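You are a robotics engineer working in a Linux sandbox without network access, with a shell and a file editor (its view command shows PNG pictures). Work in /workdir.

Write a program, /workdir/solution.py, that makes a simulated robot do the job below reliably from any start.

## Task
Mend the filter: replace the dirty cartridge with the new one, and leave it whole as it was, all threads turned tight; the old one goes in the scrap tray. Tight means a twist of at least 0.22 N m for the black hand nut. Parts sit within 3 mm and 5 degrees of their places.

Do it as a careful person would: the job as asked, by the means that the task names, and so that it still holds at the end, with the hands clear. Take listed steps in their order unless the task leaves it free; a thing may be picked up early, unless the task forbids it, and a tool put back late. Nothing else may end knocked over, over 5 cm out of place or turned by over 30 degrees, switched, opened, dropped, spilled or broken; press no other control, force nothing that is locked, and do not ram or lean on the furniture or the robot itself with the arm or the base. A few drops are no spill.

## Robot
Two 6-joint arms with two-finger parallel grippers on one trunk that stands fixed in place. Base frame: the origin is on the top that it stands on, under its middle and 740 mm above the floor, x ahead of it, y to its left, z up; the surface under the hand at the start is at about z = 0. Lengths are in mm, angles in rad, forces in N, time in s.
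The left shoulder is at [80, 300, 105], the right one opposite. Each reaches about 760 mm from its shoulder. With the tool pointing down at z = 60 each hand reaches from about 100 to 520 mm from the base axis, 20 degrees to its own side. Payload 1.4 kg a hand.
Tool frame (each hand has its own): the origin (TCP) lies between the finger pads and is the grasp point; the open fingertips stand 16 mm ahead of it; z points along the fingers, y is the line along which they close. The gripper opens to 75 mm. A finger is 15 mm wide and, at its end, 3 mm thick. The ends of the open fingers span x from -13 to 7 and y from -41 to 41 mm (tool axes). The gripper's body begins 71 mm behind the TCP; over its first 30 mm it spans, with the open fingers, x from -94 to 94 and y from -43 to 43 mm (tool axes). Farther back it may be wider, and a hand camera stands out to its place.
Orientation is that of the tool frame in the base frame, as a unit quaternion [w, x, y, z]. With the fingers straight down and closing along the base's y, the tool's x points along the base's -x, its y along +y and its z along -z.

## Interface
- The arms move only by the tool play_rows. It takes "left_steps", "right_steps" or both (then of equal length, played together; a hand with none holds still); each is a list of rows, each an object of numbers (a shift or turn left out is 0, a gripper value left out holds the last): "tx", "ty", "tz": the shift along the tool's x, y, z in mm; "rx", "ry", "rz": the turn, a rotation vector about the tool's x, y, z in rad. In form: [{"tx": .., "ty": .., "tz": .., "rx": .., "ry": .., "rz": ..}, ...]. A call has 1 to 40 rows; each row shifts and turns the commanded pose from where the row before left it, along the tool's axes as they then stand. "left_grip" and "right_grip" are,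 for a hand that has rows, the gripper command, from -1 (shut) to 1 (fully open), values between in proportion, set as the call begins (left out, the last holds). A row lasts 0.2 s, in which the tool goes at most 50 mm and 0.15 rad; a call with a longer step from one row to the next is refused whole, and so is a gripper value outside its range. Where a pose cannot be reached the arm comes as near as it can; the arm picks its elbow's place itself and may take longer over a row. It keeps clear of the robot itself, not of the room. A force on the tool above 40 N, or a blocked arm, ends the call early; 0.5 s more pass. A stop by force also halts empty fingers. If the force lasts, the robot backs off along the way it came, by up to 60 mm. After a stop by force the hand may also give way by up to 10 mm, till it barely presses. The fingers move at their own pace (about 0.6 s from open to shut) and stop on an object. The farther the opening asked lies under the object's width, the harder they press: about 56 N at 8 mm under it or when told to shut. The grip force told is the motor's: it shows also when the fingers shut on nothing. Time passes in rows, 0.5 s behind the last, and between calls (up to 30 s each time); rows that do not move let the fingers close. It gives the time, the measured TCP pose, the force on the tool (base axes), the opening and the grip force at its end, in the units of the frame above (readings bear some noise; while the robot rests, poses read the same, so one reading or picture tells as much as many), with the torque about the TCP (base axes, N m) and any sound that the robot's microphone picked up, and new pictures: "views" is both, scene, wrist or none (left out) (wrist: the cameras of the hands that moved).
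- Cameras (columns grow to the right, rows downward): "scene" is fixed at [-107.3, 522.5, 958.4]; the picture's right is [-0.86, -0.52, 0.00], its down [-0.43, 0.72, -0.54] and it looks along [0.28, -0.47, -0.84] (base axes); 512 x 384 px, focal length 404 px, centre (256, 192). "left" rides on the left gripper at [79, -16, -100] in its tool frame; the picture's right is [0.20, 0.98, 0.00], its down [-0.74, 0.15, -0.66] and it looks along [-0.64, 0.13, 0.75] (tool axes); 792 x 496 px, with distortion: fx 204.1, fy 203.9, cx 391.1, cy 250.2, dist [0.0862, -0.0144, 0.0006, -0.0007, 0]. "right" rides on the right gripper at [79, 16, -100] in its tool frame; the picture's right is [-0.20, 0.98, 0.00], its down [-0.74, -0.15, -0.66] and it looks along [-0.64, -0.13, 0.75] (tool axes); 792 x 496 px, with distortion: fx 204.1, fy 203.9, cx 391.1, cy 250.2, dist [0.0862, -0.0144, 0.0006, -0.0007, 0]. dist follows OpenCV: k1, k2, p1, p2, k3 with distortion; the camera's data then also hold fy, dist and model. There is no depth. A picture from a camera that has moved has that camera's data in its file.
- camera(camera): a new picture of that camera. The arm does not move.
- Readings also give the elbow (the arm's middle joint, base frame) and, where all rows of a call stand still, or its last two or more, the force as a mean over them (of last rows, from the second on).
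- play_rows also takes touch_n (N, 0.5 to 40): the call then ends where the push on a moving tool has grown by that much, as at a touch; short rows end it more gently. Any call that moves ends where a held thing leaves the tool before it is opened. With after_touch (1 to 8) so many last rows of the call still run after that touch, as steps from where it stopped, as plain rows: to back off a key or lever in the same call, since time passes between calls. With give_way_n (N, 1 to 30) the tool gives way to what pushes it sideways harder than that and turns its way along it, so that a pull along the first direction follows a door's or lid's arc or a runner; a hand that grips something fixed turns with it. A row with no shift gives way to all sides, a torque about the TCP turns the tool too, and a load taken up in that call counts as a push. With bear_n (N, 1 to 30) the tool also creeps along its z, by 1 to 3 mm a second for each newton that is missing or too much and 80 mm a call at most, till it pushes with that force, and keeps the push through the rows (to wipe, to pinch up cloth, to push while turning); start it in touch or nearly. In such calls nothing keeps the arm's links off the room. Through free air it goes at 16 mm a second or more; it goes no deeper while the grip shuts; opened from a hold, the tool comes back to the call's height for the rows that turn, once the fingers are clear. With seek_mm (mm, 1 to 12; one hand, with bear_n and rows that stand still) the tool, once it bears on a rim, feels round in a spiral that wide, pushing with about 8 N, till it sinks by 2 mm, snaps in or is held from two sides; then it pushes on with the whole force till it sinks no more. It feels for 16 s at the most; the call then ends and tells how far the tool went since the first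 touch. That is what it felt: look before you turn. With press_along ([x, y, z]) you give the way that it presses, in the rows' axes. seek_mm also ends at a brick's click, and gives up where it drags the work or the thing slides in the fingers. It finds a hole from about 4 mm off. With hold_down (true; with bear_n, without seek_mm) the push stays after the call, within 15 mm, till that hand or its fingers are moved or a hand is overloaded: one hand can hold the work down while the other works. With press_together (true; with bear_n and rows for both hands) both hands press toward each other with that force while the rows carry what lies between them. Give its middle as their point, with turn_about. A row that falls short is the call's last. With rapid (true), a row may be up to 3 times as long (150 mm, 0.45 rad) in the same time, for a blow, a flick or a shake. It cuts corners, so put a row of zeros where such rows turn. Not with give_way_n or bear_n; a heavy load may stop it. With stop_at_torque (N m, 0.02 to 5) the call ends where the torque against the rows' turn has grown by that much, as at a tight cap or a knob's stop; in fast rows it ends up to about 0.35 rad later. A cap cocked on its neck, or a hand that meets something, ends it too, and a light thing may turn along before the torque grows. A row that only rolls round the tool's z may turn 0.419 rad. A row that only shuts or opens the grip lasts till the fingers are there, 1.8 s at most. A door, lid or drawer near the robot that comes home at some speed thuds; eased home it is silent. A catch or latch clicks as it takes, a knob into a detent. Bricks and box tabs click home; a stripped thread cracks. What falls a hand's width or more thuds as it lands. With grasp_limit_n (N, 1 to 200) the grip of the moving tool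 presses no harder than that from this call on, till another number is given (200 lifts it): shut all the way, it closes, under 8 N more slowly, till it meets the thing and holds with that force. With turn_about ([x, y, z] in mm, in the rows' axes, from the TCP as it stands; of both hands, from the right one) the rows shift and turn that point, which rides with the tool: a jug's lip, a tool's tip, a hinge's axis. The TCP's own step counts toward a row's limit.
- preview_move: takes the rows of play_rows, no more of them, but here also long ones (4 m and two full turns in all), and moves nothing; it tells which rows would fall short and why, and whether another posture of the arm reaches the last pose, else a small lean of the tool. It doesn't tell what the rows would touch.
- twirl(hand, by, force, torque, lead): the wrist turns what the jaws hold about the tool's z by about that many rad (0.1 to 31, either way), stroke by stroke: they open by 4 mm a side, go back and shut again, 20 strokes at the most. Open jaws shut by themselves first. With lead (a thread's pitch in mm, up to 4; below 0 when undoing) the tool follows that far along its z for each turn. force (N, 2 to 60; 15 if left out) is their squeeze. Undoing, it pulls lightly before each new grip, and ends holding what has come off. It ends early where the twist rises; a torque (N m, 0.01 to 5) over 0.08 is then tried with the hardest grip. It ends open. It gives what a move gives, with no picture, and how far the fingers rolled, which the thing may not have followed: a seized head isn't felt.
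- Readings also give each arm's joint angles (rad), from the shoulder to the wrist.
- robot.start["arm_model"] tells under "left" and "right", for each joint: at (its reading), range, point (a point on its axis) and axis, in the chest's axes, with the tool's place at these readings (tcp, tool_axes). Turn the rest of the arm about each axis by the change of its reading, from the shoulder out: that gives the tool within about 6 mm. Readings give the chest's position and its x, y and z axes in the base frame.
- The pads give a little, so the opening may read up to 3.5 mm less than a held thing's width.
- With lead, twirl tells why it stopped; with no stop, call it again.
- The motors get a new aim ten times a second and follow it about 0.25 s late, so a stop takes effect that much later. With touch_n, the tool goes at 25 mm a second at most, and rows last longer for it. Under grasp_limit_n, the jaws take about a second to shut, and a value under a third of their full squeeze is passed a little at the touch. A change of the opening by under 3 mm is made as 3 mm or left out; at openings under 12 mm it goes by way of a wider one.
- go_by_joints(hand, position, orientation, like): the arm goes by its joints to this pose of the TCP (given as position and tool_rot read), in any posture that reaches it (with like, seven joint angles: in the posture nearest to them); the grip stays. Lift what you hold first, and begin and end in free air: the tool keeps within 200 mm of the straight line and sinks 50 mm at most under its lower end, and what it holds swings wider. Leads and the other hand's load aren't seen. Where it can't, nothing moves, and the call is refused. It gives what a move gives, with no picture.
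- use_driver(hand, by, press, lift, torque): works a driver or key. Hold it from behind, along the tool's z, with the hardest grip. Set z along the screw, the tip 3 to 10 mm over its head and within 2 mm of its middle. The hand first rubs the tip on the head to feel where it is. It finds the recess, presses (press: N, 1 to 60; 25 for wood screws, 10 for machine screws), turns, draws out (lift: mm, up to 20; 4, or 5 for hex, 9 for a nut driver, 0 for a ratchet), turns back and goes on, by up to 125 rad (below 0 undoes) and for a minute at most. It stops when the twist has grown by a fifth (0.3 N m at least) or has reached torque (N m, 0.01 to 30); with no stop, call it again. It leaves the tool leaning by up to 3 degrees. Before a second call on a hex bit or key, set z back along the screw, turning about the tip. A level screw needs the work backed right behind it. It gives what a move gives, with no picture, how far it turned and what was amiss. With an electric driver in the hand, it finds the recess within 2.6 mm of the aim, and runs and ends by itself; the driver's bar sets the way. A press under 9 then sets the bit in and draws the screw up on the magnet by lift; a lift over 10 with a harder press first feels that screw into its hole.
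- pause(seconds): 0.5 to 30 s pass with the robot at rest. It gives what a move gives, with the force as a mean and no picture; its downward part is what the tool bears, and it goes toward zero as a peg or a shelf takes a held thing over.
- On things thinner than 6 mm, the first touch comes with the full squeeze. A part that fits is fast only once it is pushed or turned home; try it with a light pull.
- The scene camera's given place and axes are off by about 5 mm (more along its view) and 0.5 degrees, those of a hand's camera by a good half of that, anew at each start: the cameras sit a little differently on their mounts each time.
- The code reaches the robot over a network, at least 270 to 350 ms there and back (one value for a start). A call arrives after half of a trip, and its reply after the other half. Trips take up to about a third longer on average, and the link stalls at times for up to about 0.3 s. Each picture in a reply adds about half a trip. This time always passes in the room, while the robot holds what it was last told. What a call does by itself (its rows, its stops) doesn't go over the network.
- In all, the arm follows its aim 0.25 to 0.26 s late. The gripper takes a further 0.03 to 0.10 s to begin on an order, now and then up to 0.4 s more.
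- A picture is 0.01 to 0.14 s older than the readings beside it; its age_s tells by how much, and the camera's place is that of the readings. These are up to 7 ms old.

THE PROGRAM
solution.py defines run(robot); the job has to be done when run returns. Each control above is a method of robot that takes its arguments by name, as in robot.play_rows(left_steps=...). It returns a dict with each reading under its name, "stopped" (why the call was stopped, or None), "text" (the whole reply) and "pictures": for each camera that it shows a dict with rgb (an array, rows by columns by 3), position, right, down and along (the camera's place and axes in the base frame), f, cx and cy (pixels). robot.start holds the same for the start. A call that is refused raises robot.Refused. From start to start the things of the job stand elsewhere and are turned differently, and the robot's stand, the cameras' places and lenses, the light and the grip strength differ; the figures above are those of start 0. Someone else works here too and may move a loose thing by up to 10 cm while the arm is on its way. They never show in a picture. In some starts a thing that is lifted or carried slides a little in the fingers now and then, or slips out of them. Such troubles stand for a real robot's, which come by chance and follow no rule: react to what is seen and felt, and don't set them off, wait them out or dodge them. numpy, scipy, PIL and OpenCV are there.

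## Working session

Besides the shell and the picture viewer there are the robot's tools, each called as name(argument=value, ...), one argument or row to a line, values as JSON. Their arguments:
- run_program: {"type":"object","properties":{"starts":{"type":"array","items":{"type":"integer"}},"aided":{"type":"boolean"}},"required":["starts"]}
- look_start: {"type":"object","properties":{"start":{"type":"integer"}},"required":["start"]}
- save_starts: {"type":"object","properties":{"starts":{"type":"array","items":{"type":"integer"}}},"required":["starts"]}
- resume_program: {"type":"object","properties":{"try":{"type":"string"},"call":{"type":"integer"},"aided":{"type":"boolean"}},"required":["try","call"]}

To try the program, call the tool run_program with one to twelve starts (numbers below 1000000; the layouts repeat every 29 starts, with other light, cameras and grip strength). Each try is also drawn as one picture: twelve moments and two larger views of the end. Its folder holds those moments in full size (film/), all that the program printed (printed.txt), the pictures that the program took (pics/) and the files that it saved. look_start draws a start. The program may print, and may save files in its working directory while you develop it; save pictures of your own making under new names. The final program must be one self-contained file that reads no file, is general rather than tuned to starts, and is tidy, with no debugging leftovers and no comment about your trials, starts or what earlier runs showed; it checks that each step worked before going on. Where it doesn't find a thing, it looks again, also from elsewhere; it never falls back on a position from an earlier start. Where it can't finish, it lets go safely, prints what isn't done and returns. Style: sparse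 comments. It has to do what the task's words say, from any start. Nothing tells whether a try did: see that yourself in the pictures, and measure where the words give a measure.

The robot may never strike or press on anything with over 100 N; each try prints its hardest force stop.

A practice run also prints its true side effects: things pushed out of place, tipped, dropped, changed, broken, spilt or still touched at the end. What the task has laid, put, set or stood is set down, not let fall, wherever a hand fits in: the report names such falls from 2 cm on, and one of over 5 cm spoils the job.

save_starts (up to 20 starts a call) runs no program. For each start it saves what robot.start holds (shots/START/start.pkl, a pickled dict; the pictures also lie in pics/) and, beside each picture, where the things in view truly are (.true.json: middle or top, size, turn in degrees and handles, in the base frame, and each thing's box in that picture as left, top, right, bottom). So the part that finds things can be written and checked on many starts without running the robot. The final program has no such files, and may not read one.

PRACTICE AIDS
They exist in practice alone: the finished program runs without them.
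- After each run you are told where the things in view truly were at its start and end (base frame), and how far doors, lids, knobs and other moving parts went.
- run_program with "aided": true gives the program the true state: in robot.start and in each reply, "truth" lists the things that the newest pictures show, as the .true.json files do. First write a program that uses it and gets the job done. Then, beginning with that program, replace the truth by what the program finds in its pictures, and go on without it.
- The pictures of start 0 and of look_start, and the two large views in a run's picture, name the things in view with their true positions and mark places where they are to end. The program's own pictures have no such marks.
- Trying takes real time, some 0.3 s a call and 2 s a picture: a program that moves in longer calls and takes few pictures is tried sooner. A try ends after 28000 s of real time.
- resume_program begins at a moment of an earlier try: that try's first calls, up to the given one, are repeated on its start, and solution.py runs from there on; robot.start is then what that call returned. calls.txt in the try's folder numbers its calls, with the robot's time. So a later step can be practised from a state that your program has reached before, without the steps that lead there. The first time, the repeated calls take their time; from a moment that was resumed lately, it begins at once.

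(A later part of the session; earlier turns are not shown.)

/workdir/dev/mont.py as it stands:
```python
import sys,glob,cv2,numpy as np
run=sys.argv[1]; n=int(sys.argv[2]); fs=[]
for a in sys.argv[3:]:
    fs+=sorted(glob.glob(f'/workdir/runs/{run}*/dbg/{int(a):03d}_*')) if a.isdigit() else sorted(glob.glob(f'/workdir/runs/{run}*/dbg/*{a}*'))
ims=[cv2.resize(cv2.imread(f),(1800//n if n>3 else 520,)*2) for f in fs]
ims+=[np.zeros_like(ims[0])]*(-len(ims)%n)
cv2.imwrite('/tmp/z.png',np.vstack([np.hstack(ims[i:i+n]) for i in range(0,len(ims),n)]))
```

```bash
cd /workdir && ls runs | tail -8; sed -n 1,200p runs/015_start4*/printed.txt | cut -c1-220
```

```text
011_start0
012_start0
013_start0
014_start4
015_start1
015_start10
015_start4
015_start6
1 t3 l 9 {'grip': 1.0} p [250.7 300.9 230.2] h-0.00 F [0.1 0.3 2. ] M [-0.05  0.03 -0.01] w 75.1 0.0 
2 t5 r 9 {'grip': 1.0} p [ 250.6 -299.8  230.2] h-0.00 F [1.3 0.5 1.4] M [0.06 0.02 0.01] w 75.1 0.1 
3 t10 r 14  p [172.2 -54.7 249.2] h-0.00 F [-0.5 -1.8 -2.4] M [ 0.    0.06 -0.02] w 75.1 0.0 
4   see fingers n 68 match 0.80 med 0.17 surprise 7 at [172.7 -54.3 248.9] tilt [10.6 23.4] 
4   see filter n 160 match 0.99 med 0.32 surprise 1 at [206.3   6.4   0. ] tilt [0. 0.] truth [202.0, 8.0, 87.0] 30.0 0 
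5 t15 r 11  p [215.5 -11.6 208.8] h0.94 F [-2.4 -2.4 -2.8] M [ 0.01 -0.03 -0.07] w 75.1 0.1 
6   see fingers n 76 match 1.00 med 0.17 surprise 1 at [217.  -11.4 208.7] tilt [-10.3  21.7] 
6   see filter n 166 match 0.97 med 0.25 surprise 3 at [207.    6.9   0. ] tilt [ 0.1 -0.1] truth [202.0, 8.0, 87.0] 30.0 0 
7 t22 r 23  p [187.5   2.3 209.4] h-0.94 F [ 0.7 -0.9 -0.1] M [0.   0.02 0.04] w 75.1 0.1 
8   see fingers n 72 match 0.92 med 0.16 surprise 0 at [188.    2.1 209.2] tilt [23.3  5.8] 
8   see filter n 164 match 0.86 med 0.42 surprise 8 at [205.7   8.7   0.5] tilt [-0.2  0. ] truth [202.0, 8.0, 87.0] 30.0 0 
9 t27 r 12  p [187.6 -29.  199. ] h-0.01 F [0.1 2.2 1.5] M [-0.08  0.01 -0.03] w 75.1 0.0 
10   see fingers n 71 match 0.87 med 0.18 surprise 0 at [188.7 -28.3 198.6] tilt [15.6 32.9] 
10   see filter n 161 match 0.89 med 0.35 surprise 5 at [206.7   8.6   0.4] tilt [ 0.  -0.1] truth [202.0, 8.0, 87.0] 30.0 0 
11 t30 r 4  p [202.2  -0.3 200.2] h0.00 F [-2.2 -2.5 -3.3] M [ 0.04  0.   -0.04] w 75.1 0.0 
12   see fingers n 72 match 0.91 med 0.22 surprise 0 at [202.8  -0.4 200.2] tilt [ 8.4 17.8] 
12   see filter n 181 match 0.94 med 0.36 surprise 2 at [206.3   8.4   0.3] tilt [-0.  -0.1] truth [202.0, 8.0, 87.0] 30.0 0 
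13 t36 r 20  p [ 236.  -300.7  200.8] h0.01 F [0.2 0.8 2.8] M [ 0.03 -0.01  0.  ] w 75.1 0.0 
search new cartridge 0.23 [ 383. -147.    0.]
15 t42 r 16  p [ 171.1 -438.4  201.2] h-0.00 F [ 0.6 -1.2  1.4] M [-0.01 -0.04 -0.01] w 75.1 0.1 
search new cartridge 0.25 [ 247. -667.    0.]
17 t46 r 8  p [ 246.8 -413.3  214.6] h0.00 F [-1.5  0.1 -2.5] M [0.01 0.02 0.07] w 75.1 0.1 
18 t50 l 13  p [174.6  71.1 250.7] h0.00 F [-0.7  1.3 -1.8] M [0.   0.02 0.01] w 75.1 0.0 
19   see fingers n 74 match 0.88 med 0.12 surprise 4 at [175.   71.3 250.5] tilt [ 11.8 -23.3] 
19   see filter n 155 match 0.97 med 0.20 surprise 2 at [205.3   9.3   0. ] tilt [-0. -0.] truth [202.0, 8.0, 87.0] 30.0 0 
20 t55 l 12  p [185.3  13.1 210.5] h0.95 F [ 0.8 -2.7  2.9] M [ 0.03  0.07 -0.04] w 75.1 0.1 
21   see fingers n 75 match 0.95 med 0.13 surprise 0 at [185.   13.7 209.7] tilt [23.5 -4.9] 
21   see filter n 168 match 0.91 med 0.41 surprise 7 at [202.8   8.2   0.4] tilt [-0.1  0.1] truth [202.0, 8.0, 87.0] 30.0 0 
22 t62 l 22  p [212.1  26.8 211.9] h-0.95 F [-3.1  2.4 -1.8] M [-0.05 -0.05  0.04] w 75.1 0.1 
23   see fingers n 70 match 0.91 med 0.13 surprise 0 at [213.1  26.7 211.5] tilt [-10.1 -22.2] 
23   see filter n 164 match 0.95 med 0.25 surprise 8 at [204.1   8.5  -0.4] tilt [0.2 0.2] truth [202.0, 8.0, 87.0] 30.0 0 
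24 t66 l 12  p [185.9  44.5 200.5] h-0.00 F [ 2.1 -3.3  2.9] M [ 0.07  0.03 -0.08] w 75.1 0.0 
25   see fingers n 66 match 0.80 med 0.18 surprise 0 at [186.5  45.1 200.3] tilt [ 16.1 -32.9] 
25   see filter n 164 match 0.96 med 0.35 surprise 3 at [203.9   8.4   0.3] tilt [-0.1  0.1] truth [202.0, 8.0, 87.0] 30.0 0 
26 t69 l 4  p [200.3  16.  200.4] h-0.00 F [-1.2  1.6 -0.2] M [0.01 0.01 0.  ] w 75.1 0.2 
27   see fingers n 66 match 0.86 med 0.13 surprise 0 at [200.9  16.2 200.2] tilt [  8.8 -18. ] 
27   see filter n 183 match 0.95 med 0.25 surprise 1 at [203.9   8.7   0.1] tilt [-0.   0.1] truth [202.0, 8.0, 87.0] 30.0 0 
28 t75 l 18  p [236.1 299.5 201.6] h0.00 F [2.1 0.  2.2] M [ 0.02 -0.01  0.01] w 75.1 0.0 
tray [212. 390.] [190. 145.]
search new cartridge 0.32 [443. 174.   0.]
30 t82 l 17  p [170.5 438.1 201.6] h-0.00 F [0.3 1.6 1.5] M [-0.02  0.   -0.02] w 75.1 0.0 
tray [209. 398.] [155. 160.]
search new cartridge 0.13 [220. 421.   0.]
32 t90 l 28  p [181.6  59.8 200.1] h0.00 F [-1.   2.1 -2.6] M [ 0.01 -0.02 -0.01] w 75.1 0.0 
search new cartridge 0.58 [206. -42.   0.]
33   see new cartridge n 1 match 0.00 med 0.00 surprise 0 at [206.4 -42.4   0. ] tilt [0. 0.] truth [150.0, -221.0, 45.0] 0.0 0 FAIL
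34 t98 l 24  p [248.6 416.2 215.3] h-0.00 F [-1.2 -0.6 -2.2] M [ 0.03 -0.02  0.02] w 75.1 0.1 
35 t103 r 24  p [182.2 -57.6 200.5] h0.00 F [-0.2 -1.9 -2.6] M [0.03 0.01 0.02] w 75.1 0.0 
search new cartridge 0.53 [194.  58.   0.]
36   see new cartridge n 1 match 0.00 med 0.00 surprise 0 at [189.5  33.2  -0.3] tilt [-0.1  0. ] truth [150.0, -221.0, 45.0] 0.0 0 FAIL
37 t111 r 24  p [ 248.1 -415.3  215.9] h-0.01 F [1.  0.5 0.4] M [ 0.01 -0.01 -0.06] w 75.1 0.1 
38 t117 l 25  p [138.8 141.9 201.1] h0.00 F [ 0.8 -0.9  1.9] M [0.01 0.04 0.  ] w 75.1 0.0 
search new cartridge 0.62 [229. -81.   0.]
39   see new cartridge n 1 match 0.00 med 0.00 surprise 0 at [229.4 -80.7   0. ] tilt [0. 0.] truth [150.0, -221.0, 45.0] 0.0 0 FAIL
40 t124 l 25  p [250.1 415.1 216.3] h0.00 F [-0.7 -0.7 -2.6] M [ 0.   -0.04  0.  ] w 75.1 0.1 
41 t130 r 25  p [ 139.5 -143.2  199.3] h-0.00 F [0.9 0.3 2. ] M [ 0.05 -0.01  0.  ] w 75.1 0.0 
search new cartridge 0.77 [ 157. -222.    0.]
42   see new cartridge n 67 match 0.94 med 0.20 surprise 1 at [ 154.4 -222.2    0.4] tilt [-0.2  0.1] truth [150.0, -221.0, 45.0] 0.0 0 
==== STEP take off the nut call 42
43 t139 r 25  p [ 247.5 -413.8  215.6] h0.00 F [-0.8  1.3 -1.9] M [-0.03  0.01  0.  ] w 75.1 0.0 
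take nut left [204.   9. 144.] tilt 22.0 turn 0.0 merit 41 spout 99
44 t145 l 25 {'grip': 1.0} p [202.7  12.8 200.7] h0.00 F [-0.1  2.6 -2.1] M [ 0.01 -0.04 -0.01] w 75.1 0.0 
45   see filter n 180 match 0.96 med 0.27 surprise 1 at [203.4   8.2   0.2] tilt [-0.1  0.1] truth [202.0, 8.0, 87.0] 30.0 0 
46 t148 l 7 {'touch_n': 10} p [202.   11.8 168. ] h0.00 F [ 1.3 -2.4  1.2] M [ 0.    0.03 -0.03] w 75.1 0.1 
47 t149 l 1  p [202.   11.8 165.3] h0.00 F [ 2.4 -3.7  2.5] M [ 0.06  0.05 -0.05] w 75.1 0.2 
48 t151 l 2  p [202.2  11.1 165.3] h0.00 F [ 0.6 -0.5  1.4] M [ 0.01  0.01 -0.01] w 75.1 0.0 
49   see filter n 212 match 0.94 med 0.28 surprise 3 at [202.8   8.4   0.3] tilt [-0.1  0.1] truth [202.0, 8.0, 87.0] 30.0 0 
50 t153 l 2  p [201.7  11.3 163.5] h0.00 F [ 0.7 -1.9  1.8] M [0.06 0.01 0.  ] w 75.1 0.0 
51 t155 l 2 {'grip': 0.25} p [201.   10.9 163.5] h0.00 F [ 0.6 -1.7 -1. ] M [-0.02  0.01 -0.04] w 47.0 0.1 
52 t157 l 8  p [205.4  10.4 163.1] h-1.01 F [-2.7  2.6 -2.6] M [-0.01 -0.04  0.06] w 47.0 0.3 
53 t158 l 2  p [205.2  10.6 164. ] h-1.01 F [-1.   0.3 -1.2] M [-0.03 -0.03 -0.01] w 47.0 0.1 
54 t160 l 2 {'grasp_limit_n': 45, 'grip': -1.0} p [204.2  10.7 164.1] h-1.01 F [ 1.5 -1.9  1.9] M [ 0.04  0.18 -0.02] w 34.0 49.5 
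55 t165 l 20  p [200.7   9.5 165.5] h1.00 F [ -0.5   3.6 -12.7] M [-0.27 -0.24 -0.03] w 34.0 50.1 
56 t166 l 2 {'grip': 0.25} p [200.8   8.2 169. ] h1.01 F [ 0.9 -1.9  0.6] M [-0.03 -0.07  0.  ] w 47.0 0.0 
57 t170 l 16  p [204.6  11.5 165.4] h-1.01 F [-2.4  1.8 -3. ] M [-0.02 -0.03  0.05] w 47.0 0.0 
58 t172 l 2 {'grasp_limit_n': 30, 'grip': -1.0} p [204.3  10.9 165.4] h-1.01 F [ 1.1 -2.2  3.1] M [ 0.01 -0.03  0.02] w 34.8 29.5 
59 t176 l 20  p [199.8   8.8 166.8] h1.00 F [  0.4   3.9 -10. ] M [ 0.04 -0.03 -0.07] w 34.6 28.9 
60 t178 l 2 {'grip': 0.25} p [200.3   8.  169.9] h1.01 F [ 0.1  3.1 -1.3] M [ 0.03 -0.01 -0.03] w 46.7 0.0 
61 t182 l 16  p [205.2  11.7 165.4] h-1.00 F [-1.7  3.  -2.4] M [ 0.03 -0.03  0.02] w 46.7 0.1 
62 t184 l 2 {'grasp_limit_n': 30, 'grip': -1.0} p [204.7  11.3 165.6] h-1.01 F [ 1.5 -3.   5. ] M [ 0.25  0.23 -0.02] w 34.8 30.0 
63 t188 l 20  p [199.2   8.9 167.1] h1.00 F [  1.4   2.3 -11.4] M [-0.12 -0.02 -0.05] w 34.8 29.4 
64 t190 l 2 {'grip': 0.25} p [199.7   8.4 168.5] h1.01 F [ 0.6  0.  -3. ] M [-0.02  0.05 -0.04] w 47.0 0.1 
65 t194 l 16  p [206.4  12.4 166.1] h-1.01 F [-1.2  1.8 -2.1] M [-0.01 -0.04  0.03] w 47.0 0.1 
66 t195 l 2  p [204.7  13.  164.8] h-1.01 F [ 1.4 -2.5  1. ] M [ 0.03  0.01 -0.01] w 47.0 0.0 
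67 t197 l 2 {'grasp_limit_n': 30, 'grip': -1.0} p [204.3  12.1 166.1] h-1.01 F [ 2.4 -1.   2.2] M [0.05 0.16 0.01] w 35.1 27.1 
68 t202 l 20  p [198.2   9.2 167.1] h1.00 F [ -0.6   3.1 -10.6] M [-0.09 -0.01 -0.02] w 34.8 26.0 
69 t203 l 2 {'grip': 0.25} p [199.4   8.7 168.5] h1.00 F [-0.7  1.1 -2.1] M [-0.01  0.04  0.  ] w 47.0 0.0 
70 t207 l 16  p [205.   11.3 165. ] h-1.01 F [-2.4  2.7 -3.4] M [-0.02 -0.07  0.04] w 47.0 0.0 
71   see filter n 154 match 0.94 med 0.31 surprise 5 at [203.9   8.6  -0.2] tilt [0.3 0.1] truth [202.0, 8.0, 87.0] 30.0 0 
71   see nut n 54 match 0.73 med 0.30 surprise 3 at [204.1   9.  147.2] tilt [ 0.4 -0.6] truth [202.0, 8.0, 154.0] 146.0 0 
nut level 145.5835134384956 147.42488728471088
72 t209 l 1  p [207.   11.3 165.4] h-1.01 F [-0.3 -0.1 -0.7] M [ 0.01 -0.05  0.05] w 47.0 0.0 
73 t211 l 2  p [206.3  11.5 165.7] h-1.02 F [ 0.   0.2 -1.5] M [-0.03  0.01  0.03] w 47.0 0.0 
74 t212 l 2 {'grasp_limit_n': 30, 'grip': -1.0} p [204.9  12.1 165.3] h-1.01 F [-1.7  2.6 -1.4] M [-0.21 -0.25  0.03] w 34.6 26.6 
75 t217 l 20  p [196.    8.3 166.9] h1.01 F [ -2.1   2.6 -11.7] M [ 0.17 -0.03 -0.04] w 34.3 29.7 
76 t219 l 2 {'grip': 0.25} p [199.7   8.7 169.1] h1.00 F [ 0.  -0.7 -1.8] M [-0.06  0.01 -0.01] w 47.5 0.2 
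77 t223 l 16  p [206.6  11.2 166.7] h-1.01 F [ 0.  -1.7  0.5] M [ 0.02 -0.02  0.04] w 47.5 0.2 
78 t225 l 2 {'grasp_limit_n': 30, 'grip': -1.0} p [205.6  12.7 165.5] h-1.01 F [-1.8  3.4 -0.5] M [-0.2  -0.25 -0.03] w 34.3 29.3 
79 t230 l 20  p [196.2   8.1 167.5] h1.01 F [ -1.7   3.8 -12.2] M [-0.14 -0.06 -0.08] w 34.3 29.0 
80 t231 l 2 {'grip': 0.25} p [200.8   9.  169.1] h1.00 F [ 0.9  0.8 -1.4] M [-0.04  0.03 -0.03] w 47.2 0.0 
81 t235 l 16  p [207.   12.4 166.9] h-1.01 F [-2.7  1.9 -1.5] M [ 0.01 -0.07  0.04] w 47.2 0.0 
82 t236 l 2  p [205.7  13.  166. ] h-1.01 F [ 0.9 -2.   1.4] M [0.01 0.01 0.05] w 47.2 0.0 
83 t238 l 2 {'grasp_limit_n': 30, 'grip': -1.0} p [205.4  12.8 166.1] h-1.01 F [-0.1  0.6  0.3] M [-0.02  0.01  0.  ] w 35.1 26.8 
84 t243 l 20  p [195.7   8.2 168. ] h1.01 F [ -2.5   3.  -11.9] M [ 0.03 -0.04 -0.08] w 34.8 25.7 
85 t244 l 2 {'grip': 0.25} p [199.4   9.5 169.5] h1.00 F [-0.5 -0.3 -2.1] M [-0.04  0.04  0.01] w 47.0 0.0 
86 t248 l 16  p [207.5  11.6 166.4] h-1.02 F [-2.4  2.5 -1.2] M [-0.02 -0.07  0.05] w 47.0 0.0 
87 t249 l 2  p [205.   11.9 166.7] h-1.01 F [ 2.1 -2.1  1.1] M [ 0.03  0.03 -0.01] w 47.0 0.0 
88 t251 l 2 {'grasp_limit_n': 30, 'grip': -1.0} p [205.   12.2 166.9] h-1.01 F [0.4 0.5 0.2] M [-0.01 -0.03 -0.03] w 35.1 26.6 
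89 t256 l 20  p [196.3   8.  168.8] h1.00 F [ -2.    2.4 -12.1] M [-0.07 -0.03 -0.07] w 35.1 27.7 
90 t257 l 2 {'grip': 0.25} p [199.2   8.3 171. ] h1.00 F [ 0.2 -0.7 -1.3] M [-0.06  0.06 -0.06] w 47.2 0.1 
91 t261 l 16  p [205.5  12.4 168.2] h-1.01 F [-0.1 -1.1  0.2] M [0.03 0.01 0.02] w 47.2 0.1 
92 t263 l 2 {'grasp_limit_n': 30, 'grip': -1.0} p [205.1  12.1 168.3] h-1.01 F [ 0.8 -1.9  2.1] M [ 0.08  0.07 -0.04] w 35.1 26.2 
93 t268 l 20  p [197.    8.1 169.9] h1.01 F [ -1.4   1.4 -12.6] M [ 0.05 -0.03  0.04] w 34.8 29.8 
94 t270 l 2 {'grip': 0.25} p [199.5   8.6 172.3] h1.00 F [-0.4  0.4 -0.3] M [-0.02  0.04 -0.02] w 46.7 0.1 
95 t274 l 16  p [207.4  13.  168.2] h-1.02 F [-2.5  2.3 -1.8] M [ 0.01 -0.08  0.02] w 46.7 0.1 
96   see filter n 156 match 0.93 med 0.29 surprise 4 at [203.3   6.3  -0.1] tilt [0.2 0.1] truth [202.0, 8.0, 87.0] 30.0 0 
96   see nut n 51 match 0.82 med 0.20 surprise 5 at [203.9   7.5 149. ] tilt [ 0.2 -0.3] truth [202.0, 8.0, 156.0] 148.0 0 
nut level 148.30886267541007 149.1383175992994
97 t276 l 2  p [205.3  10.8 168.6] h-1.01 F [-0.9  1.5 -1.2] M [-0.02 -0.04 -0.01] w 46.7 0.0 
98 t278 l 2 {'grasp_limit_n': 30, 'grip': -1.0} p [204.1  10.4 168.1] h-1.01 F [-0.2  0.9  0.6] M [-0.05  0.01  0.01] w 34.3 25.8 
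99 t283 l 20  p [195.8   6.5 169.7] h1.01 F [ -1.4   2.9 -12.8] M [-0.17 -0.02 -0.04] w 34.3 29.8 
100 t285 l 2 {'grip': 0.25} p [198.2   6.7 172.9] h1.01 F [-0.7  0.5 -2.1] M [-0.03  0.02 -0.03] w 47.2 0.1 
101 t289 l 16  p [205.7   8.9 169. ] h-1.01 F [-2.4  1.8 -3.1] M [ 0.   -0.05  0.06] w 47.2 0.0 
102 t290 l 2 {'grasp_limit_n': 30, 'grip': -1.0} p [204.6   9.9 169.1] h-1.00 F [-1.7  0.5  0.2] M [-0.04 -0.2   0.01] w 34.6 26.3 
103 t295 l 20  p [196.3   5.6 170.8] h1.01 F [ -1.    4.  -10.1] M [-0.21  0.   -0.09] w 34.3 28.7 
104 t297 l 2 {'grip': 0.25} p [198.3   6.8 172.7] h1.01 F [ 1.1  1.  -0.2] M [ 0.02  0.03 -0.07] w 47.5 0.1 
105 t301 l 16  p [205.8   9.5 169.7] h-1.01 F [-1.9  3.1 -1.9] M [ 0.01 -0.06  0.03] w 47.5 0.0 
106 t302 l 2 {'grasp_limit_n': 30, 'grip': -1.0} p [204.9  10.1 170. ] h-1.00 F [-0.9  0.   0.2] M [-0.12 -0.28  0.07] w 34.8 26.0 
107 t307 l 20  p [197.1   6.5 171.2] h1.01 F [ -0.4   2.9 -10. ] M [-0.14  0.   -0.08] w 34.8 26.8 
108 t309 l 2 {'grip': 0.25} p [199.4   5.9 173.8] h1.01 F [-0.1  1.6 -1.4] M [-0.02  0.05 -0.01] w 47.0 0.1 
109 t313 l 16  p [206.7  10.1 168.7] h-1.01 F [-3.1  3.3 -2.5] M [ 0.01 -0.06  0.05] w 47.0 0.1 
110 t314 l 2  p [205.6   9.1 170. ] h-1.01 F [-2.1  2.7 -2.6] M [ 0.   -0.03  0.  ] w 47.0 0.0 
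111 t316 l 2 {'grasp_limit_n': 30, 'grip': -1.0} p [204.4   9.7 170.1] h-1.01 F [-1.6  2.6  0. ] M [-0.1  -0.1  -0.01] w 35.1 26.8 
112 t321 l 20  p [195.9   6.3 172.1] h1.01 F [ 1.   0.1 -8.9] M [-0.11  0.06 -0.09] w 35.1 26.6 
113 t322 l 2 {'grip': 0.25} p [198.1   7.1 173.8] h1.01 F [ 0.2 -0.7 -1.4] M [-0.02  0.07 -0.03] w 47.0 0.1 
114 t326 l 16  p [205.6   9.5 170.1] h-1.01 F [-0.7  2.9 -2. ] M [-0.01 -0.02  0.04] w 47.0 0.0 
115 t328 l 2 {'grasp_limit_n': 30, 'grip': -1.0} p [205.1  10.3 170.3] h-1.01 F [-2.9  1.3 -0.5] M [-0.07 -0.07  0.02] w 34.8 27.0 
116 t333 l 20  p [196.8   6.5 172.1] h1.01 F [ -1.6   3.7 -11.5] M [-0.06 -0.01 -0.07] w 34.8 27.3 
117 t334 l 2 {'grip': 0.25} p [199.2   6.9 175.8] h1.01 F [ 1.4 -2.1  1.5] M [-0.04  0.04 -0.02] w 47.0 0.0 
118 t338 l 16  p [207.1  10.4 171.8] h-1.01 F [-1.5  0.8 -1.3] M [ 0.   -0.07  0.01] w 47.0 0.1 
119   see filter n 152 match 0.95 med 0.29 surprise 3 at [202.7   5.1  -0.2] tilt [0.2 0.1] truth [202.0, 8.0, 87.0] 30.0 0 
119   see nut n 52 match 0.84 med 0.21 surprise 4 at [203.4   6.6 150.8] tilt [ 0.3 -0.2] truth [202.0, 8.0, 158.0] 150.0 0 
nut level 150.69846759602336 151.00735504591142
120 t341 l 2  p [204.7   7.6 171.3] h-1.01 F [0.1 1.2 0. ] M [-0.03 -0.03  0.03] w 47.0 0.1 
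121 t343 l 2 {'grasp_limit_n': 30, 'grip': -1.0} p [203.6   8.9 170.5] h-1.00 F [-2.6  3.5 -0.1] M [-0.16 -0.13  0.  ] w 34.3 27.1 
122 t348 l 20  p [196.3   5.6 172.1] h1.01 F [-1.1  3.7 -9.1] M [-0.22  0.   -0.05] w 34.3 26.4 
123 t349 l 2 {'grip': 0.25} p [197.5   5.7 173.1] h1.01 F [ 0.7  0.4 -3. ] M [-0.03  0.04 -0.05] w 47.2 0.0 
124 t354 l 16  p [205.4   7.9 170.8] h-1.01 F [-0.2  2.  -0.6] M [-0.02  0.    0.02] w 47.2 0.0 
125 t355 l 2 {'grasp_limit_n': 30, 'grip': -1.0} p [204.3   8.9 171.3] h-1.00 F [-3.9  3.3  0.1] M [-0.17 -0.25 -0.02] w 34.6 28.3 
126 t360 l 20  p [196.7   5.4 173. ] h1.01 F [ -1.6   3.9 -10.2] M [-0.14 -0.02 -0.06] w 34.3 28.1 
127 t361 l 2 {'grip': 0.25} p [198.5   5.4 175.6] h1.01 F [-0.9  2.7 -1.7] M [-0.02  0.05 -0.04] w 47.5 0.1 
128 t366 l 16  p [205.5   8.1 172. ] h-1.00 F [-0.4  0.2  0.9] M [0.   0.03 0.01] w 47.5 0.1 
129 t367 l 2 {'grasp_limit_n': 30, 'grip': -1.0} p [204.6   9.3 172.3] h-1.00 F [-1.4  2.1  0.7] M [-0.06 -0.09  0.  ] w 35.1 26.5 
130 t372 l 20  p [196.3   5.2 173.9] h1.01 F [-1.7  3.7 -9.9] M [-0.14  0.02 -0.06] w 34.8 26.5 
131 t374 l 2 {'grip': 0.25} p [199.6   4.9 176.7] h1.01 F [-0.6 -0.2  1. ] M [-0.02  0.02  0.02] w 47.0 0.1 
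132 t378 l 16  p [205.9   8.8 172.7] h-1.00 F [-2.4  2.3 -2.7] M [ 0.   -0.02  0.03] w 47.0 0.1 
133 t379 l 2  p [204.8   8.3 171.8] h-1.00 F [ 0.6 -1.1  1.7] M [ 0.    0.02 -0.04] w 47.0 0.1 
134 t380 l 2 {'grasp_limit_n': 30, 'grip': -1.0} p [203.2   8.7 171.8] h-1.00 F [ 1.5 -0.3  2.4] M [-0.07  0.21 -0.07] w 35.1 27.2 
135 t385 l 20  p [196.7   5.7 173.3] h1.01 F [-1.8  2.6 -9. ] M [-0.14 -0.05 -0.09] w 35.1 26.6 
136 t387 l 2 {'grip': 0.25} p [198.9   6.3 174.2] h1.00 F [-0.2  1.1 -2.1] M [-0.03  0.06 -0.05] w 47.2 0.1 
137 t391 l 16  p [205.1   8.4 172.3] h-1.01 F [ 1.7 -1.   0.1] M [-0.04  0.   -0.01] w 47.2 0.0 
138 t392 l 2 {'grasp_limit_n': 30, 'grip': -1.0} p [204.8   9.7 172. ] h-1.00 F [-2.4  1.5 -0.5] M [-0.13 -0.17  0.07] w 34.8 26.8 
139 t397 l 20  p [196.3   6.1 173.6] h1.01 F [ -1.6   2.  -10.7] M [-0.07  0.01 -0.06] w 34.8 29.1 
140 t399 l 2 {'grip': 0.25} p [198.7   6.  176.4] h1.01 F [-1.1 -0.7 -0.4] M [-0.06  0.02 -0.06] w 46.7 0.0 
141 t403 l 16  p [205.4   8.3 173. ] h-1.00 F [-2.4  3.1 -3.7] M [-0.07  0.    0.04] w 46.7 0.1 
142   see filter n 156 match 0.93 med 0.30 surprise 2 at [201.6   3.9  -0.1] tilt [0.1 0.1] truth [202.0, 8.0, 87.0] 30.0 0 
142   see nut n 53 match 0.84 med 0.24 surprise 3 at [202.3   5.2 152.5] tilt [ 0.1 -0.2] truth [202.0, 8.0, 160.0] 152.0 0 
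nut level 152.82730099621264 152.5928841089864
143 t406 l 2  p [204.2   7.3 172.4] h-1.00 F [-1.1  1.4 -1.4] M [ 0.04  0.02 -0.02] w 46.7 0.1 
144 t408 l 2 {'grasp_limit_n': 30, 'grip': -1.0} p [203.3   8.3 171.9] h-1.00 F [-1.5  3.4  0.2] M [-0.25 -0.23  0.02] w 34.3 26.5 
145 t412 l 20  p [197.4   4.5 176.9] h1.01 F [-0.2  1.9 -1.7] M [-0.03  0.05 -0.06] w 34.3 26.6 
146 t414 l 4  p [197.3   4.  196.5] h1.01 F [ 0.1  3.2 -3. ] M [-0.03  0.04 -0.06] w 34.3 27.1 
147   see nut n 32 match 0.89 med 0.08 surprise 0 at [202.5   2.4 176.6] tilt [-0.7  0.5] truth [204.0, 7.0, 184.0] 175.0 1 
148 t416 l 1  p [197.3   5.  196.3] h1.01 F [-0.7  2.5 -1.8] M [ 0.03 -0.03  0.01] w 34.3 26.5 
149 t418 l 1  p [196.8   5.6 186.7] h1.01 F [ 0.5 -4.2  1.8] M [0.01 0.03 0.04] w 34.3 27.0 
spot [332. 216.   0.] 255.6047694219094 45.0
150 t425 l 35  p [327.3 219.6  80.4] h-0.01 F [-0.4 -1.3  1.6] M [0.04 0.02 0.01] w 34.3 27.1 
151 t428 l 7 {'touch_n': 10} p [327.1 218.6  50.3] h-0.01 F [-0.1 -0.5  1.6] M [0.02 0.07 0.02] w 34.3 26.9 
152   see nut n 34 match 0.86 med 0.16 surprise 1 at [329.9 217.5  31.3] tilt [ 1.5 -1.9] truth [334.0, 222.0, 40.0] 31.0 1 
153 t430 l 3 {'touch_n': 10} p [328.5 219.   38.6] h-0.01 F [ 3.2 -0.9 -0.2] M [0.03 0.04 0.04] w 34.3 27.2 
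154 t433 l 10 {'touch_n': 5} p [328.6 218.9  18.4] h-0.01 F [-2.8  1.6  0.9] M [0.01 0.   0.03] w 34.3 26.7 stopped in row 9 (left hand): the force on the tool changed by as much as was asked; the commanded pose now li
155 t434 l 2  p [328.7 219.1  18.6] h-0.01 F [ 1.6 -1.2  1.9] M [0.06 0.04 0.05] w 34.3 27.2 
156 t436 l 3 {'touch_n': 5} p [329.1 218.6  18.3] h-0.01 F [-2.7  0.7  0.4] M [-0.03  0.   -0.03] w 34.3 26.7 stopped in row 2 (left hand): the force on the tool changed by as much as was asked; the commanded pose now li
157 t437 l 2  p [329.1 218.7  18.4] h-0.01 F [ 0.5 -0.3  1.3] M [ 0.02 -0.02  0.02] w 34.3 27.4 
158 t438 l 2 {'grip': 1.0} p [329.  218.1  18.4] h-0.00 F [-0.1 -0.8  0.9] M [ 0.03 -0.03  0.04] w 75.1 0.0 
159 t440 l 5  p [329.8 218.4  62.1] h-0.01 F [ 0.7 -0.9 -2.4] M [ 0.01 -0.04  0.01] w 75.1 0.1 
160   see nut n 55 match 0.96 med 0.14 surprise 0 at [333.4 217.6  -0.3] tilt [0.1 0. ] truth [337.0, 221.0, 9.0] 0.0 0 
==== STEP take off the housing call 160
take housing left [202.   4.  30.] tilt 35.0 turn 0.0 merit 39 spout 99
161 t447 l 21 {'grip': 1.0} p [196.8  11.3 198.5] h-0.00 F [-1.3  1.7 -1.3] M [ 0.03  0.04 -0.05] w 75.1 0.1 
162   see filter n 143 match 0.92 med 0.30 surprise 1 at [201.8   3.9   0.2] tilt [-0.1  0. ] truth [202.0, 8.0, 87.0] 30.0 0 
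163 t451 l 10 {'touch_n': 10} p [198.   10.6 152. ] h-0.00 F [ 0.7 -1.2  2.1] M [ 0.02 -0.01 -0.03] w 75.1 0.1 
164 t452 l 1  p [198.9   9.8 149. ] h-0.00 F [-0.8 -0.9  1.2] M [0.03 0.01 0.03] w 75.1 0.1 
165 t454 l 2  p [198.9   9.9 148.9] h-0.00 F [-0.7 -0.5  2. ] M [0.01 0.02 0.02] w 75.1 0.0 
166   see filter n 192 match 0.95 med 0.30 surprise 3 at [202.3   3.9   0.2] tilt [-0.2  0.2] truth [202.0, 8.0, 87.0] 30.0 0 
167 t456 l 2  p [199.6   9.3 148.9] h0.00 F [ 0.7 -2.5  0.7] M [0.01 0.04 0.02] w 75.1 0.1 
168 t458 l 2 {'grasp_limit_n': 45, 'grip': -1.0} p [199.8   8.5 149.8] h-0.00 F [ 0.5 -1.5  3.3] M [0.09 0.   0.02] w 40.2 49.6 
169 t459 l 4  p [199.3   8.6 167.6] h-0.00 F [ 0.3  1.4 -3.6] M [-0.07  0.   -0.04] w 40.2 49.5 
170   see housing n 115 match 0.97 med 0.18 surprise 0 at [202.1   4.7  49. ] tilt [-0.4  0.3] truth [202.0, 9.0, 105.0] 48.0 0 
171 t462 l 1  p [200.4   8.7 166.7] h-0.00 F [-1.   1.8 -2.4] M [-0.01 -0.07  0.02] w 40.2 50.1 
```

```bash
cd /workdir && for s in 1 6; do echo "=== start $s"; awk '/STEP fit the new/{f=1} f{print; n++} n>42{exit}' runs/015_start$s/printed.txt | cut -c1-230; done; ls runs/015_start1; head -5 runs/015_start1/calls.txt | cut -c1-400
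```

```text
=== start 1
==== STEP fit the new cartridge call 192
193 t497 l 23  p [248.3 414.7 213.7] h0.01 F [-0.6 -1.5 -2.8] M [-0.01 -0.02  0.  ] w 75.0 0.1 
take new cartridge right [ 191. -377.   -1.] tilt 30.0 turn -0.75 merit 35 spout 23
194 t500 r 12 {'grip': 1.0} p [ 188.1 -371.9  188.3] h-0.76 F [1.  0.1 1.7] M [0.02 0.06 0.  ] w 74.8 0.1 
195   see new cartridge n 119 match 0.83 med 0.31 surprise 8 at [ 193.3 -378.9   -0.9] tilt [0.3 0.5] truth [189.0, -374.0, 45.0] 0.0 0 
196 t503 r 5  p [ 191.3 -374.6  112.5] h-0.76 F [0.6 0.5 0.8] M [ 0.02  0.04 -0.01] w 74.8 0.0 
197   see new cartridge n 180 match 0.75 med 0.29 surprise 4 at [ 192.8 -378.7   -0.3] tilt [0.3 0.3] truth [189.0, -374.0, 45.0] 0.0 0 
198 t508 r 8 {'touch_n': 10} p [ 187.4 -374.2   76. ] h-0.74 F [ 1.5 -1.   1.4] M [0.02 0.08 0.02] w 74.8 0.1 
199 t509 r 1  p [ 188.1 -374.    72.4] h-0.75 F [1.7 0.8 3. ] M [-0.01  0.03 -0.02] w 74.8 0.1 
200 t510 r 2  p [ 190.8 -373.2   71.6] h-0.76 F [-0.6 -1.1  0.9] M [ 0.08  0.05 -0.01] w 74.8 0.1 
201   see new cartridge n 212 match 0.60 med 0.64 surprise 1 at [ 193.3 -379.2   -0. ] tilt [0.2 0.1] truth [189.0, -374.0, 45.0] 0.0 0 
202 t513 r 2  p [ 191.9 -374.    71.6] h-0.77 F [-2.2 -0.4 -1.2] M [ 0.07  0.04 -0.02] w 74.8 0.1 
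203 t515 r 2 {'grasp_limit_n': 25, 'grip': -1.0} p [ 191.9 -376.1   72. ] h-0.76 F [1.  1.6 0.1] M [-0.03 -0.02 -0.01] w 55.4 23.8 
204 t517 r 4  p [ 192.3 -375.4   91.1] h-0.77 F [-1.7 -1.7 -2.6] M [-0.04 -0.02  0.01] w 55.4 23.0 
205   see new cartridge n 159 match 0.76 med 0.31 surprise 1 at [ 193.1 -377.9   20.2] tilt [0.5 0.7] truth [190.0, -374.0, 65.0] 20.0 0 
206 t520 r 37  p [ 192.7 -375.9  185.7] h-0.77 F [-0.2 -0.2 -2.5] M [-0.01 -0.05  0.  ] w 32.5 0.0 stopped in row 6 (right hand): the held thing left the tool; the commanded pose is now the measured one
207 t522 r 2  p [ 192.9 -375.8  186. ] h-0.77 F [-0.1 -0.1 -0.6] M [-0.01  0.04  0.03] w 1.3 0.1 
Setback with the new cartridge: the new cartridge left the fingers
208 t524 r 2 {'grip': 1.0} p [ 192.9 -375.8  186. ] h-0.77 F [-0.5 -0.1  0.6] M [ 0.02 -0.01  0.01] w 75.0 0.0 
209 t525 r 2  p [ 193.  -376.5  196.6] h-0.77 F [-0.3  1.9 -1.9] M [ 0.01 -0.03 -0.01] w 75.0 0.0 
210 t529 r 12  p [ 222.8 -370.6  200.6] h-0.00 F [ 0.6 -1.1  0.5] M [-0.01 -0.01 -0.02] w 75.0 0.1 
search new cartridge 0.86 [ 168. -382.    0.]
211   see new cartridge n 91 match 0.99 med 0.20 surprise 4 at [ 167.  -382.1   -0.6] tilt [0.3 0.3] truth [163.0, -378.0, 45.0] 0.0 0 
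take new cartridge right [ 167. -382.   -1.] tilt 25.0 turn -0.5 merit 30 spout 23
212 t535 r 11 {'grip': 1.0} p [ 165.3 -379.   187. ] h-0.51 F [ 0.3 -1.   2. ] M [0.05 0.04 0.04] w 75.0 0.0 
213   see new cartridge n 120 match 0.91 med 0.29 surprise 4 at [ 167.2 -383.4   -1.1] tilt [0.2 0.4] truth [163.0, -378.0, 45.0] 0.0 0 
214 t538 r 5  p [ 166.9 -381.1  112.1] h-0.51 F [ 0.8 -0.6  0.2] M [0.04 0.01 0.02] w 75.0 0.1 
215   see new cartridge n 173 match 0.79 med 0.38 surprise 2 at [ 167.6 -383.2   -0.6] tilt [0.2 0.2] truth [163.0, -378.0, 45.0] 0.0 0 
216 t542 r 8 {'touch_n': 10} p [ 167.4 -381.9   75. ] h-0.51 F [1.2 0.2 1.1] M [0.01 0.03 0.03] w 75.0 0.0 
217 t543 r 1  p [ 167.  -382.    71.4] h-0.51 F [1.2 0.6 1.7] M [0.01 0.01 0.01] w 75.0 0.1 
218 t544 r 2  p [ 168.2 -380.3   71.5] h-0.52 F [-0.9 -1.8 -0.6] M [ 0.02 -0.06  0.  ] w 75.0 0.0 
219   see new cartridge n 190 match 0.66 med 0.36 surprise 1 at [ 166.5 -382.1   -0.3] tilt [0.1 0.1] truth [163.0, -378.0, 45.0] 0.0 0 
220 t547 r 2  p [ 167.3 -379.6   71.8] h-0.52 F [-0.5 -0.2  0.2] M [ 0.01 -0.03  0.02] w 75.0 0.1 
221 t548 r 2  p [ 165.3 -379.    72.5] h-0.51 F [0.5 0.  1.5] M [ 0.03 -0.07 -0.02] w 75.0 0.2 
222 t550 r 2  p [ 164.4 -379.6   71.9] h-0.51 F [0.5 1.7 0.6] M [-0.05 -0.03 -0.03] w 75.0 0.1 
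223 t552 r 2 {'grasp_limit_n': 25, 'grip': -1.0} p [ 164.9 -379.    70.9] h-0.51 F [-1.7 -0.8  0.7] M [-0.01 -0.03  0.01] w 55.4 23.6 
224 t554 r 4  p [ 164.  -377.    90.9] h-0.51 F [-2.3 -1.4 -2.9] M [ 0.02 -0.06  0.05] w 55.4 22.8 
225   see new cartridge n 155 match 0.77 med 0.25 surprise 1 at [ 165.  -379.9   19.8] tilt [1.2 0.4] truth [162.0, -376.0, 65.0] 20.0 0 
226 t564 r 36  p [ 212.4 -110.2  238.3] h-0.01 F [-2.1 -1.5 -2.9] M [-0.01  0.02 -0.03] w 55.4 22.5 
227   see new cartridge n 149 match 0.89 med 0.24 surprise 0 at [ 210.3 -108.8  166.2] tilt [ 1.5 -0.6] truth [205.0, -110.0, 211.0] 165.0 1 
227   see filter n 74 match 0.97 med 0.17 surprise 9 at [ 213.7 -105.4   -1.3] tilt [0. 0.] truth [356.0, -355.0, 57.0] 0.0 0 
228 t566 r 1  p [ 211.5 -107.1  238.2] h-0.01 F [-0.7 -1.2 -1.7] M [-0.01  0.03  0.07] w 55.4 22.0 
229 t568 r 2  p [ 213.7 -105.1  238.5] h-0.01 F [-1.5 -1.8 -2.9] M [0.02 0.01 0.03] w 55.4 22.5 
=== start 6
==== STEP fit the new cartridge call 200
201 t486 l 10  p [244.7 413.5 213.4] h0.01 F [-0.7 -2.2 -1.4] M [0.01 0.03 0.02] w 74.9 0.1 
take new cartridge right [ 181. -227.   -1.] tilt 25.0 turn -0.5 merit 36 spout 86
202 t491 r 22 {'grip': 1.0} p [ 178.9 -226.2  201.4] h-0.52 F [ 1.6 -0.9  0.7] M [0.04 0.   0.03] w 74.9 0.0 
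203   see new cartridge n 109 match 0.90 med 0.24 surprise 1 at [ 187.  -225.    -0.7] tilt [-0.   0.2] truth [180.0, -222.0, 45.0] 0.0 0 
204 t494 r 5  p [ 182.7 -227.2  113.2] h-0.50 F [1.  1.3 1.3] M [0.   0.01 0.  ] w 74.9 0.1 
205   see new cartridge n 163 match 0.87 med 0.34 surprise 2 at [ 186.3 -225.2   -0.3] tilt [-0.2  0.3] truth [180.0, -222.0, 45.0] 0.0 0 
206 t498 r 8 {'touch_n': 10} p [ 181.3 -226.2   76.1] h-0.51 F [-0.1  0.5  1.8] M [-0.04  0.01 -0.04] w 74.9 0.1 
207 t499 r 1  p [ 181.4 -226.4   73.1] h-0.51 F [0.1 1.4 1.9] M [-0.02  0.03 -0.01] w 74.9 0.1 
208 t500 r 2  p [ 182.7 -225.6   72.1] h-0.51 F [-0.5 -1.1  0.6] M [0.   0.04 0.03] w 74.9 0.1 
209   see new cartridge n 195 match 0.70 med 0.42 surprise 0 at [ 185.9 -225.7   -0.6] tilt [0. 0.] truth [180.0, -222.0, 45.0] 0.0 0 
210 t504 r 2 {'grasp_limit_n': 25, 'grip': -1.0} p [ 182.7 -225.6   71.5] h-0.51 F [0.3 1.6 0.7] M [-0.04  0.01  0.01] w 54.7 24.9 
211 t506 r 4  p [ 184.3 -225.    91.9] h-0.51 F [-1.1  0.1 -2.7] M [-0.02 -0.01  0.03] w 54.7 25.1 
212   see new cartridge n 148 match 0.81 med 0.34 surprise 0 at [ 187.8 -225.1   20.9] tilt [-0.4  0.1] truth [181.0, -222.0, 66.0] 20.0 0 
213 t512 r 24  p [204.4 -82.  239.1] h0.08 F [ 2.7 -3.6 -2.3] M [-0.19 -0.29 -0.06] w 55.4 21.0 
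214   see new cartridge n 87 match 0.37 med 0.72 surprise 1 at [209.9 -87.6 167.7] tilt [-3.   6.7] truth [205.0, -84.0, 189.0] 140.0 8 FAIL
214   see new cartridge n 97 match 0.28 med 1.06 surprise 3 at [203.7 -94.7 164.6] tilt [ 6.1 16. ] truth [205.0, -84.0, 189.0] 140.0 8 FAIL
Setback with the new cartridge: the new cartridge is not seen in the fingers
215 t515 r 1  p [204.5 -82.3 239.2] h0.09 F [ 4.6 -2.4  1.5] M [-0.25 -0.24 -0.07] w 55.4 21.5 
216 t516 r 3  p [204.9 -82.1 239.1] h0.09 F [ 1.8 -4.9 -3.2] M [-0.23 -0.3  -0.06] w 55.4 21.0 
217   see new cartridge n 91 match 0.40 med 0.70 surprise 2 at [210.3 -88.2 167.9] tilt [-2.9  7.7] truth [205.0, -84.0, 189.0] 140.0 8 FAIL
217   see new cartridge n 101 match 0.27 med 1.12 surprise 3 at [204.7 -95.1 164.5] tilt [ 5.6 16.5] truth [205.0, -84.0, 189.0] 140.0 8 FAIL
Setback with the new cartridge: the new cartridge is not seen in the fingers
218 t519 r 1  p [204.7 -82.  239.2] h0.09 F [ 1.1 -3.9 -2. ] M [-0.25 -0.31 -0.05] w 55.4 21.1 
219 t520 r 3  p [204.6 -81.7 239.4] h0.09 F [ 1.8 -4.7 -3.2] M [-0.22 -0.24  0.  ] w 55.4 21.2 
220   see new cartridge n 93 match 0.41 med 0.61 surprise 1 at [210.5 -87.7 167.4] tilt [-3.2  7.3] truth [205.0, -84.0, 189.0] 140.0 8 FAIL
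220   see new cartridge n 111 match 0.31 med 0.96 surprise 5 at [205.8 -93.  165.2] tilt [ 7.4 17.2] truth [205.0, -84.0, 189.0] 140.0 8 FAIL
Setback with the new cartridge: the new cartridge is not seen in the fingers
221 t523 r 1  p [204.6 -81.7 239.5] h0.09 F [ 2.7 -4.6 -1.3] M [-0.21 -0.26 -0.03] w 55.4 21.5 
222 t524 r 3  p [204.3 -81.5 239.4] h0.09 F [ 2.6 -4.8 -0.8] M [-0.25 -0.25 -0.02] w 55.4 21.5 
223   see new cartridge n 92 match 0.39 med 0.57 surprise 2 at [209.4 -88.4 167.6] tilt [-2.3  8.3] truth [205.0, -84.0, 189.0] 140.0 9 FAIL
223   see new cartridge n 98 match 0.38 med 0.80 surprise 4 at [206.1 -93.5 164.5] tilt [ 5.5 17.6] truth [205.0, -84.0, 189.0] 140.0 9 FAIL
Setback with the new cartridge: the new cartridge is not seen in the fingers
224 t527 r 1  p [205.2 -80.9 239.7] h0.09 F [2.6 0.2 1.2] M [-0.33 -0.28  0.03] w 55.4 21.4 
225 t528 r 3  p [204.8 -80.9 239.7] h0.09 F [ 4.7 -1.5  2.5] M [-0.3  -0.23  0.01] w 55.4 20.6 
226   see new cartridge n 92 match 0.34 med 0.56 surprise 2 at [210.5 -87.4 168.2] tilt [-3.   7.6] truth [205.0, -84.0, 190.0] 140.0 9 FAIL
226   see new cartridge n 100 match 0.35 med 0.86 surprise 4 at [206.2 -93.2 164.9] tilt [ 6.  17.1] truth [205.0, -84.0, 190.0] 140.0 9 FAIL
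Setback with the new cartridge: the new cartridge is not seen in the fingers
227 t531 r 1  p [204.7 -80.9 239.7] h0.09 F [ 3.6 -2.1  1.2] M [-0.28 -0.25 -0.03] w 55.4 21.1 
228 t532 r 3  p [204.4 -80.6 240. ] h0.09 F [ 2.4 -4.9 -3.4] M [-0.2  -0.28  0.03] w 55.4 21.2 
229   see new cartridge n 87 match 0.37 med 0.60 surprise 2 at [210.5 -87.4 168.8] tilt [-3.6  8. ] truth [205.0, -84.0, 190.0] 140.0 9 FAIL
229   see new cartridge n 94 match 0.35 med 0.83 surprise 4 at [205.6 -94.3 165.7] tilt [ 5.  17.8] truth [205.0, -84.0, 190.0] 140.0 9 FAIL
Setback with the new cartridge: the new cartridge is not seen in the fingers
calls.txt
ck_0.pkl
ck_1.pkl
ck_2.pkl
ck_3.pkl
ck_4.pkl
ck_5.pkl
dbg
film
film.png
log.pk
pics
printed.txt
solution.py
1 2.6 s play_rows
2 5.4 s play_rows
3 11.3 s play_rows
4 12.4 s play_rows
5 16.0 s play_rows
```

```bash
cd /workdir && cat dev/pv.py; python dev/mont.py 015_start6 4 209 212 214; grep -n "STEP\|Setback\|Gave" runs/015_start4/printed.txt runs/015_start10/printed.txt | cut -c1-200
```

```text
import sys
from harness import *
from viz import grid
L=getlog(sys.argv[1]); n0=0
import re
first=[int(l.split()[0]) for l in open(glob.glob(f'/workdir/runs/{sys.argv[1]}*/printed.txt')[0]) if re.match(r'\d+ t',l)]
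last=max(first) if first else 0
calls=len(open(glob.glob(f'/workdir/runs/{sys.argv[1]}*/calls.txt')[0]).readlines())
base=int(sys.argv[2]); box=eval(sys.argv[3]); sc=float(sys.argv[4]); ims=[]
for n in sys.argv[6:]:
    r=unpack(L[int(n)-base][2])
    for c,p in r['pictures'].items():
        im=p['rgb'][::-1,::-1] if c!='scene' else p['rgb']
        im=im[box[1]:box[3],box[0]:box[2]] if box else im
        im=cv2.resize(im,None,fx=sc,fy=sc,interpolation=cv2.INTER_CUBIC); cv2.putText(im,n,(5,20),0,.7,(255,0,255),2); ims.append(im)
grid(ims,int(sys.argv[5]))
runs/015_start4/printed.txt:59:==== STEP take off the nut call 42
runs/015_start4/printed.txt:188:==== STEP take off the housing call 160
runs/015_start4/printed.txt:216:==== STEP put the dirty cartridge in the tray call 185
runs/015_start4/printed.txt:224:Setback with the dirty cartridge: the fingers met something on the way down
runs/015_start4/printed.txt:233:Setback with the dirty cartridge: the fingers met something on the way down
runs/015_start4/printed.txt:242:Setback with the dirty cartridge: the fingers met something on the way down
runs/015_start4/printed.txt:251:Setback with the dirty cartridge: the fingers met something on the way down
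runs/015_start4/printed.txt:260:Setback with the dirty cartridge: the fingers met something on the way down
runs/015_start4/printed.txt:269:Setback with the dirty cartridge: the fingers met something on the way down
runs/015_start4/printed.txt:272:Gave up, as there were too many setbacks with the dirty cartridge. Not done: put the dirty cartridge in the tray, fit the new cartridge, put the housing back, tighten t
runs/015_start10/printed.txt:43:==== STEP take off the nut call 31
runs/015_start10/printed.txt:169:==== STEP take off the housing call 146
runs/015_start10/printed.txt:195:==== STEP put the dirty cartridge in the tray call 169
runs/015_start10/printed.txt:229:==== STEP fit the new cartridge call 200
runs/015_start10/printed.txt:237:Setback with the new cartridge: the fingers met something on the way down
runs/015_start10/printed.txt:249:Setback with the new cartridge: the fingers met something on the way down
runs/015_start10/printed.txt:261:Setback with the new cartridge: the fingers met something on the way down
runs/015_start10/printed.txt:273:Setback with the new cartridge: the fingers met something on the way down
runs/015_start10/printed.txt:285:Setback with the new cartridge: the fingers met something on the way down
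runs/015_start10/printed.txt:297:Setback with the new cartridge: the fingers met something on the way down
runs/015_start10/printed.txt:303:Gave up, as there were too many setbacks with the new cartridge. Not done: fit the new cartridge, put the housing back, tighten the nut.
```

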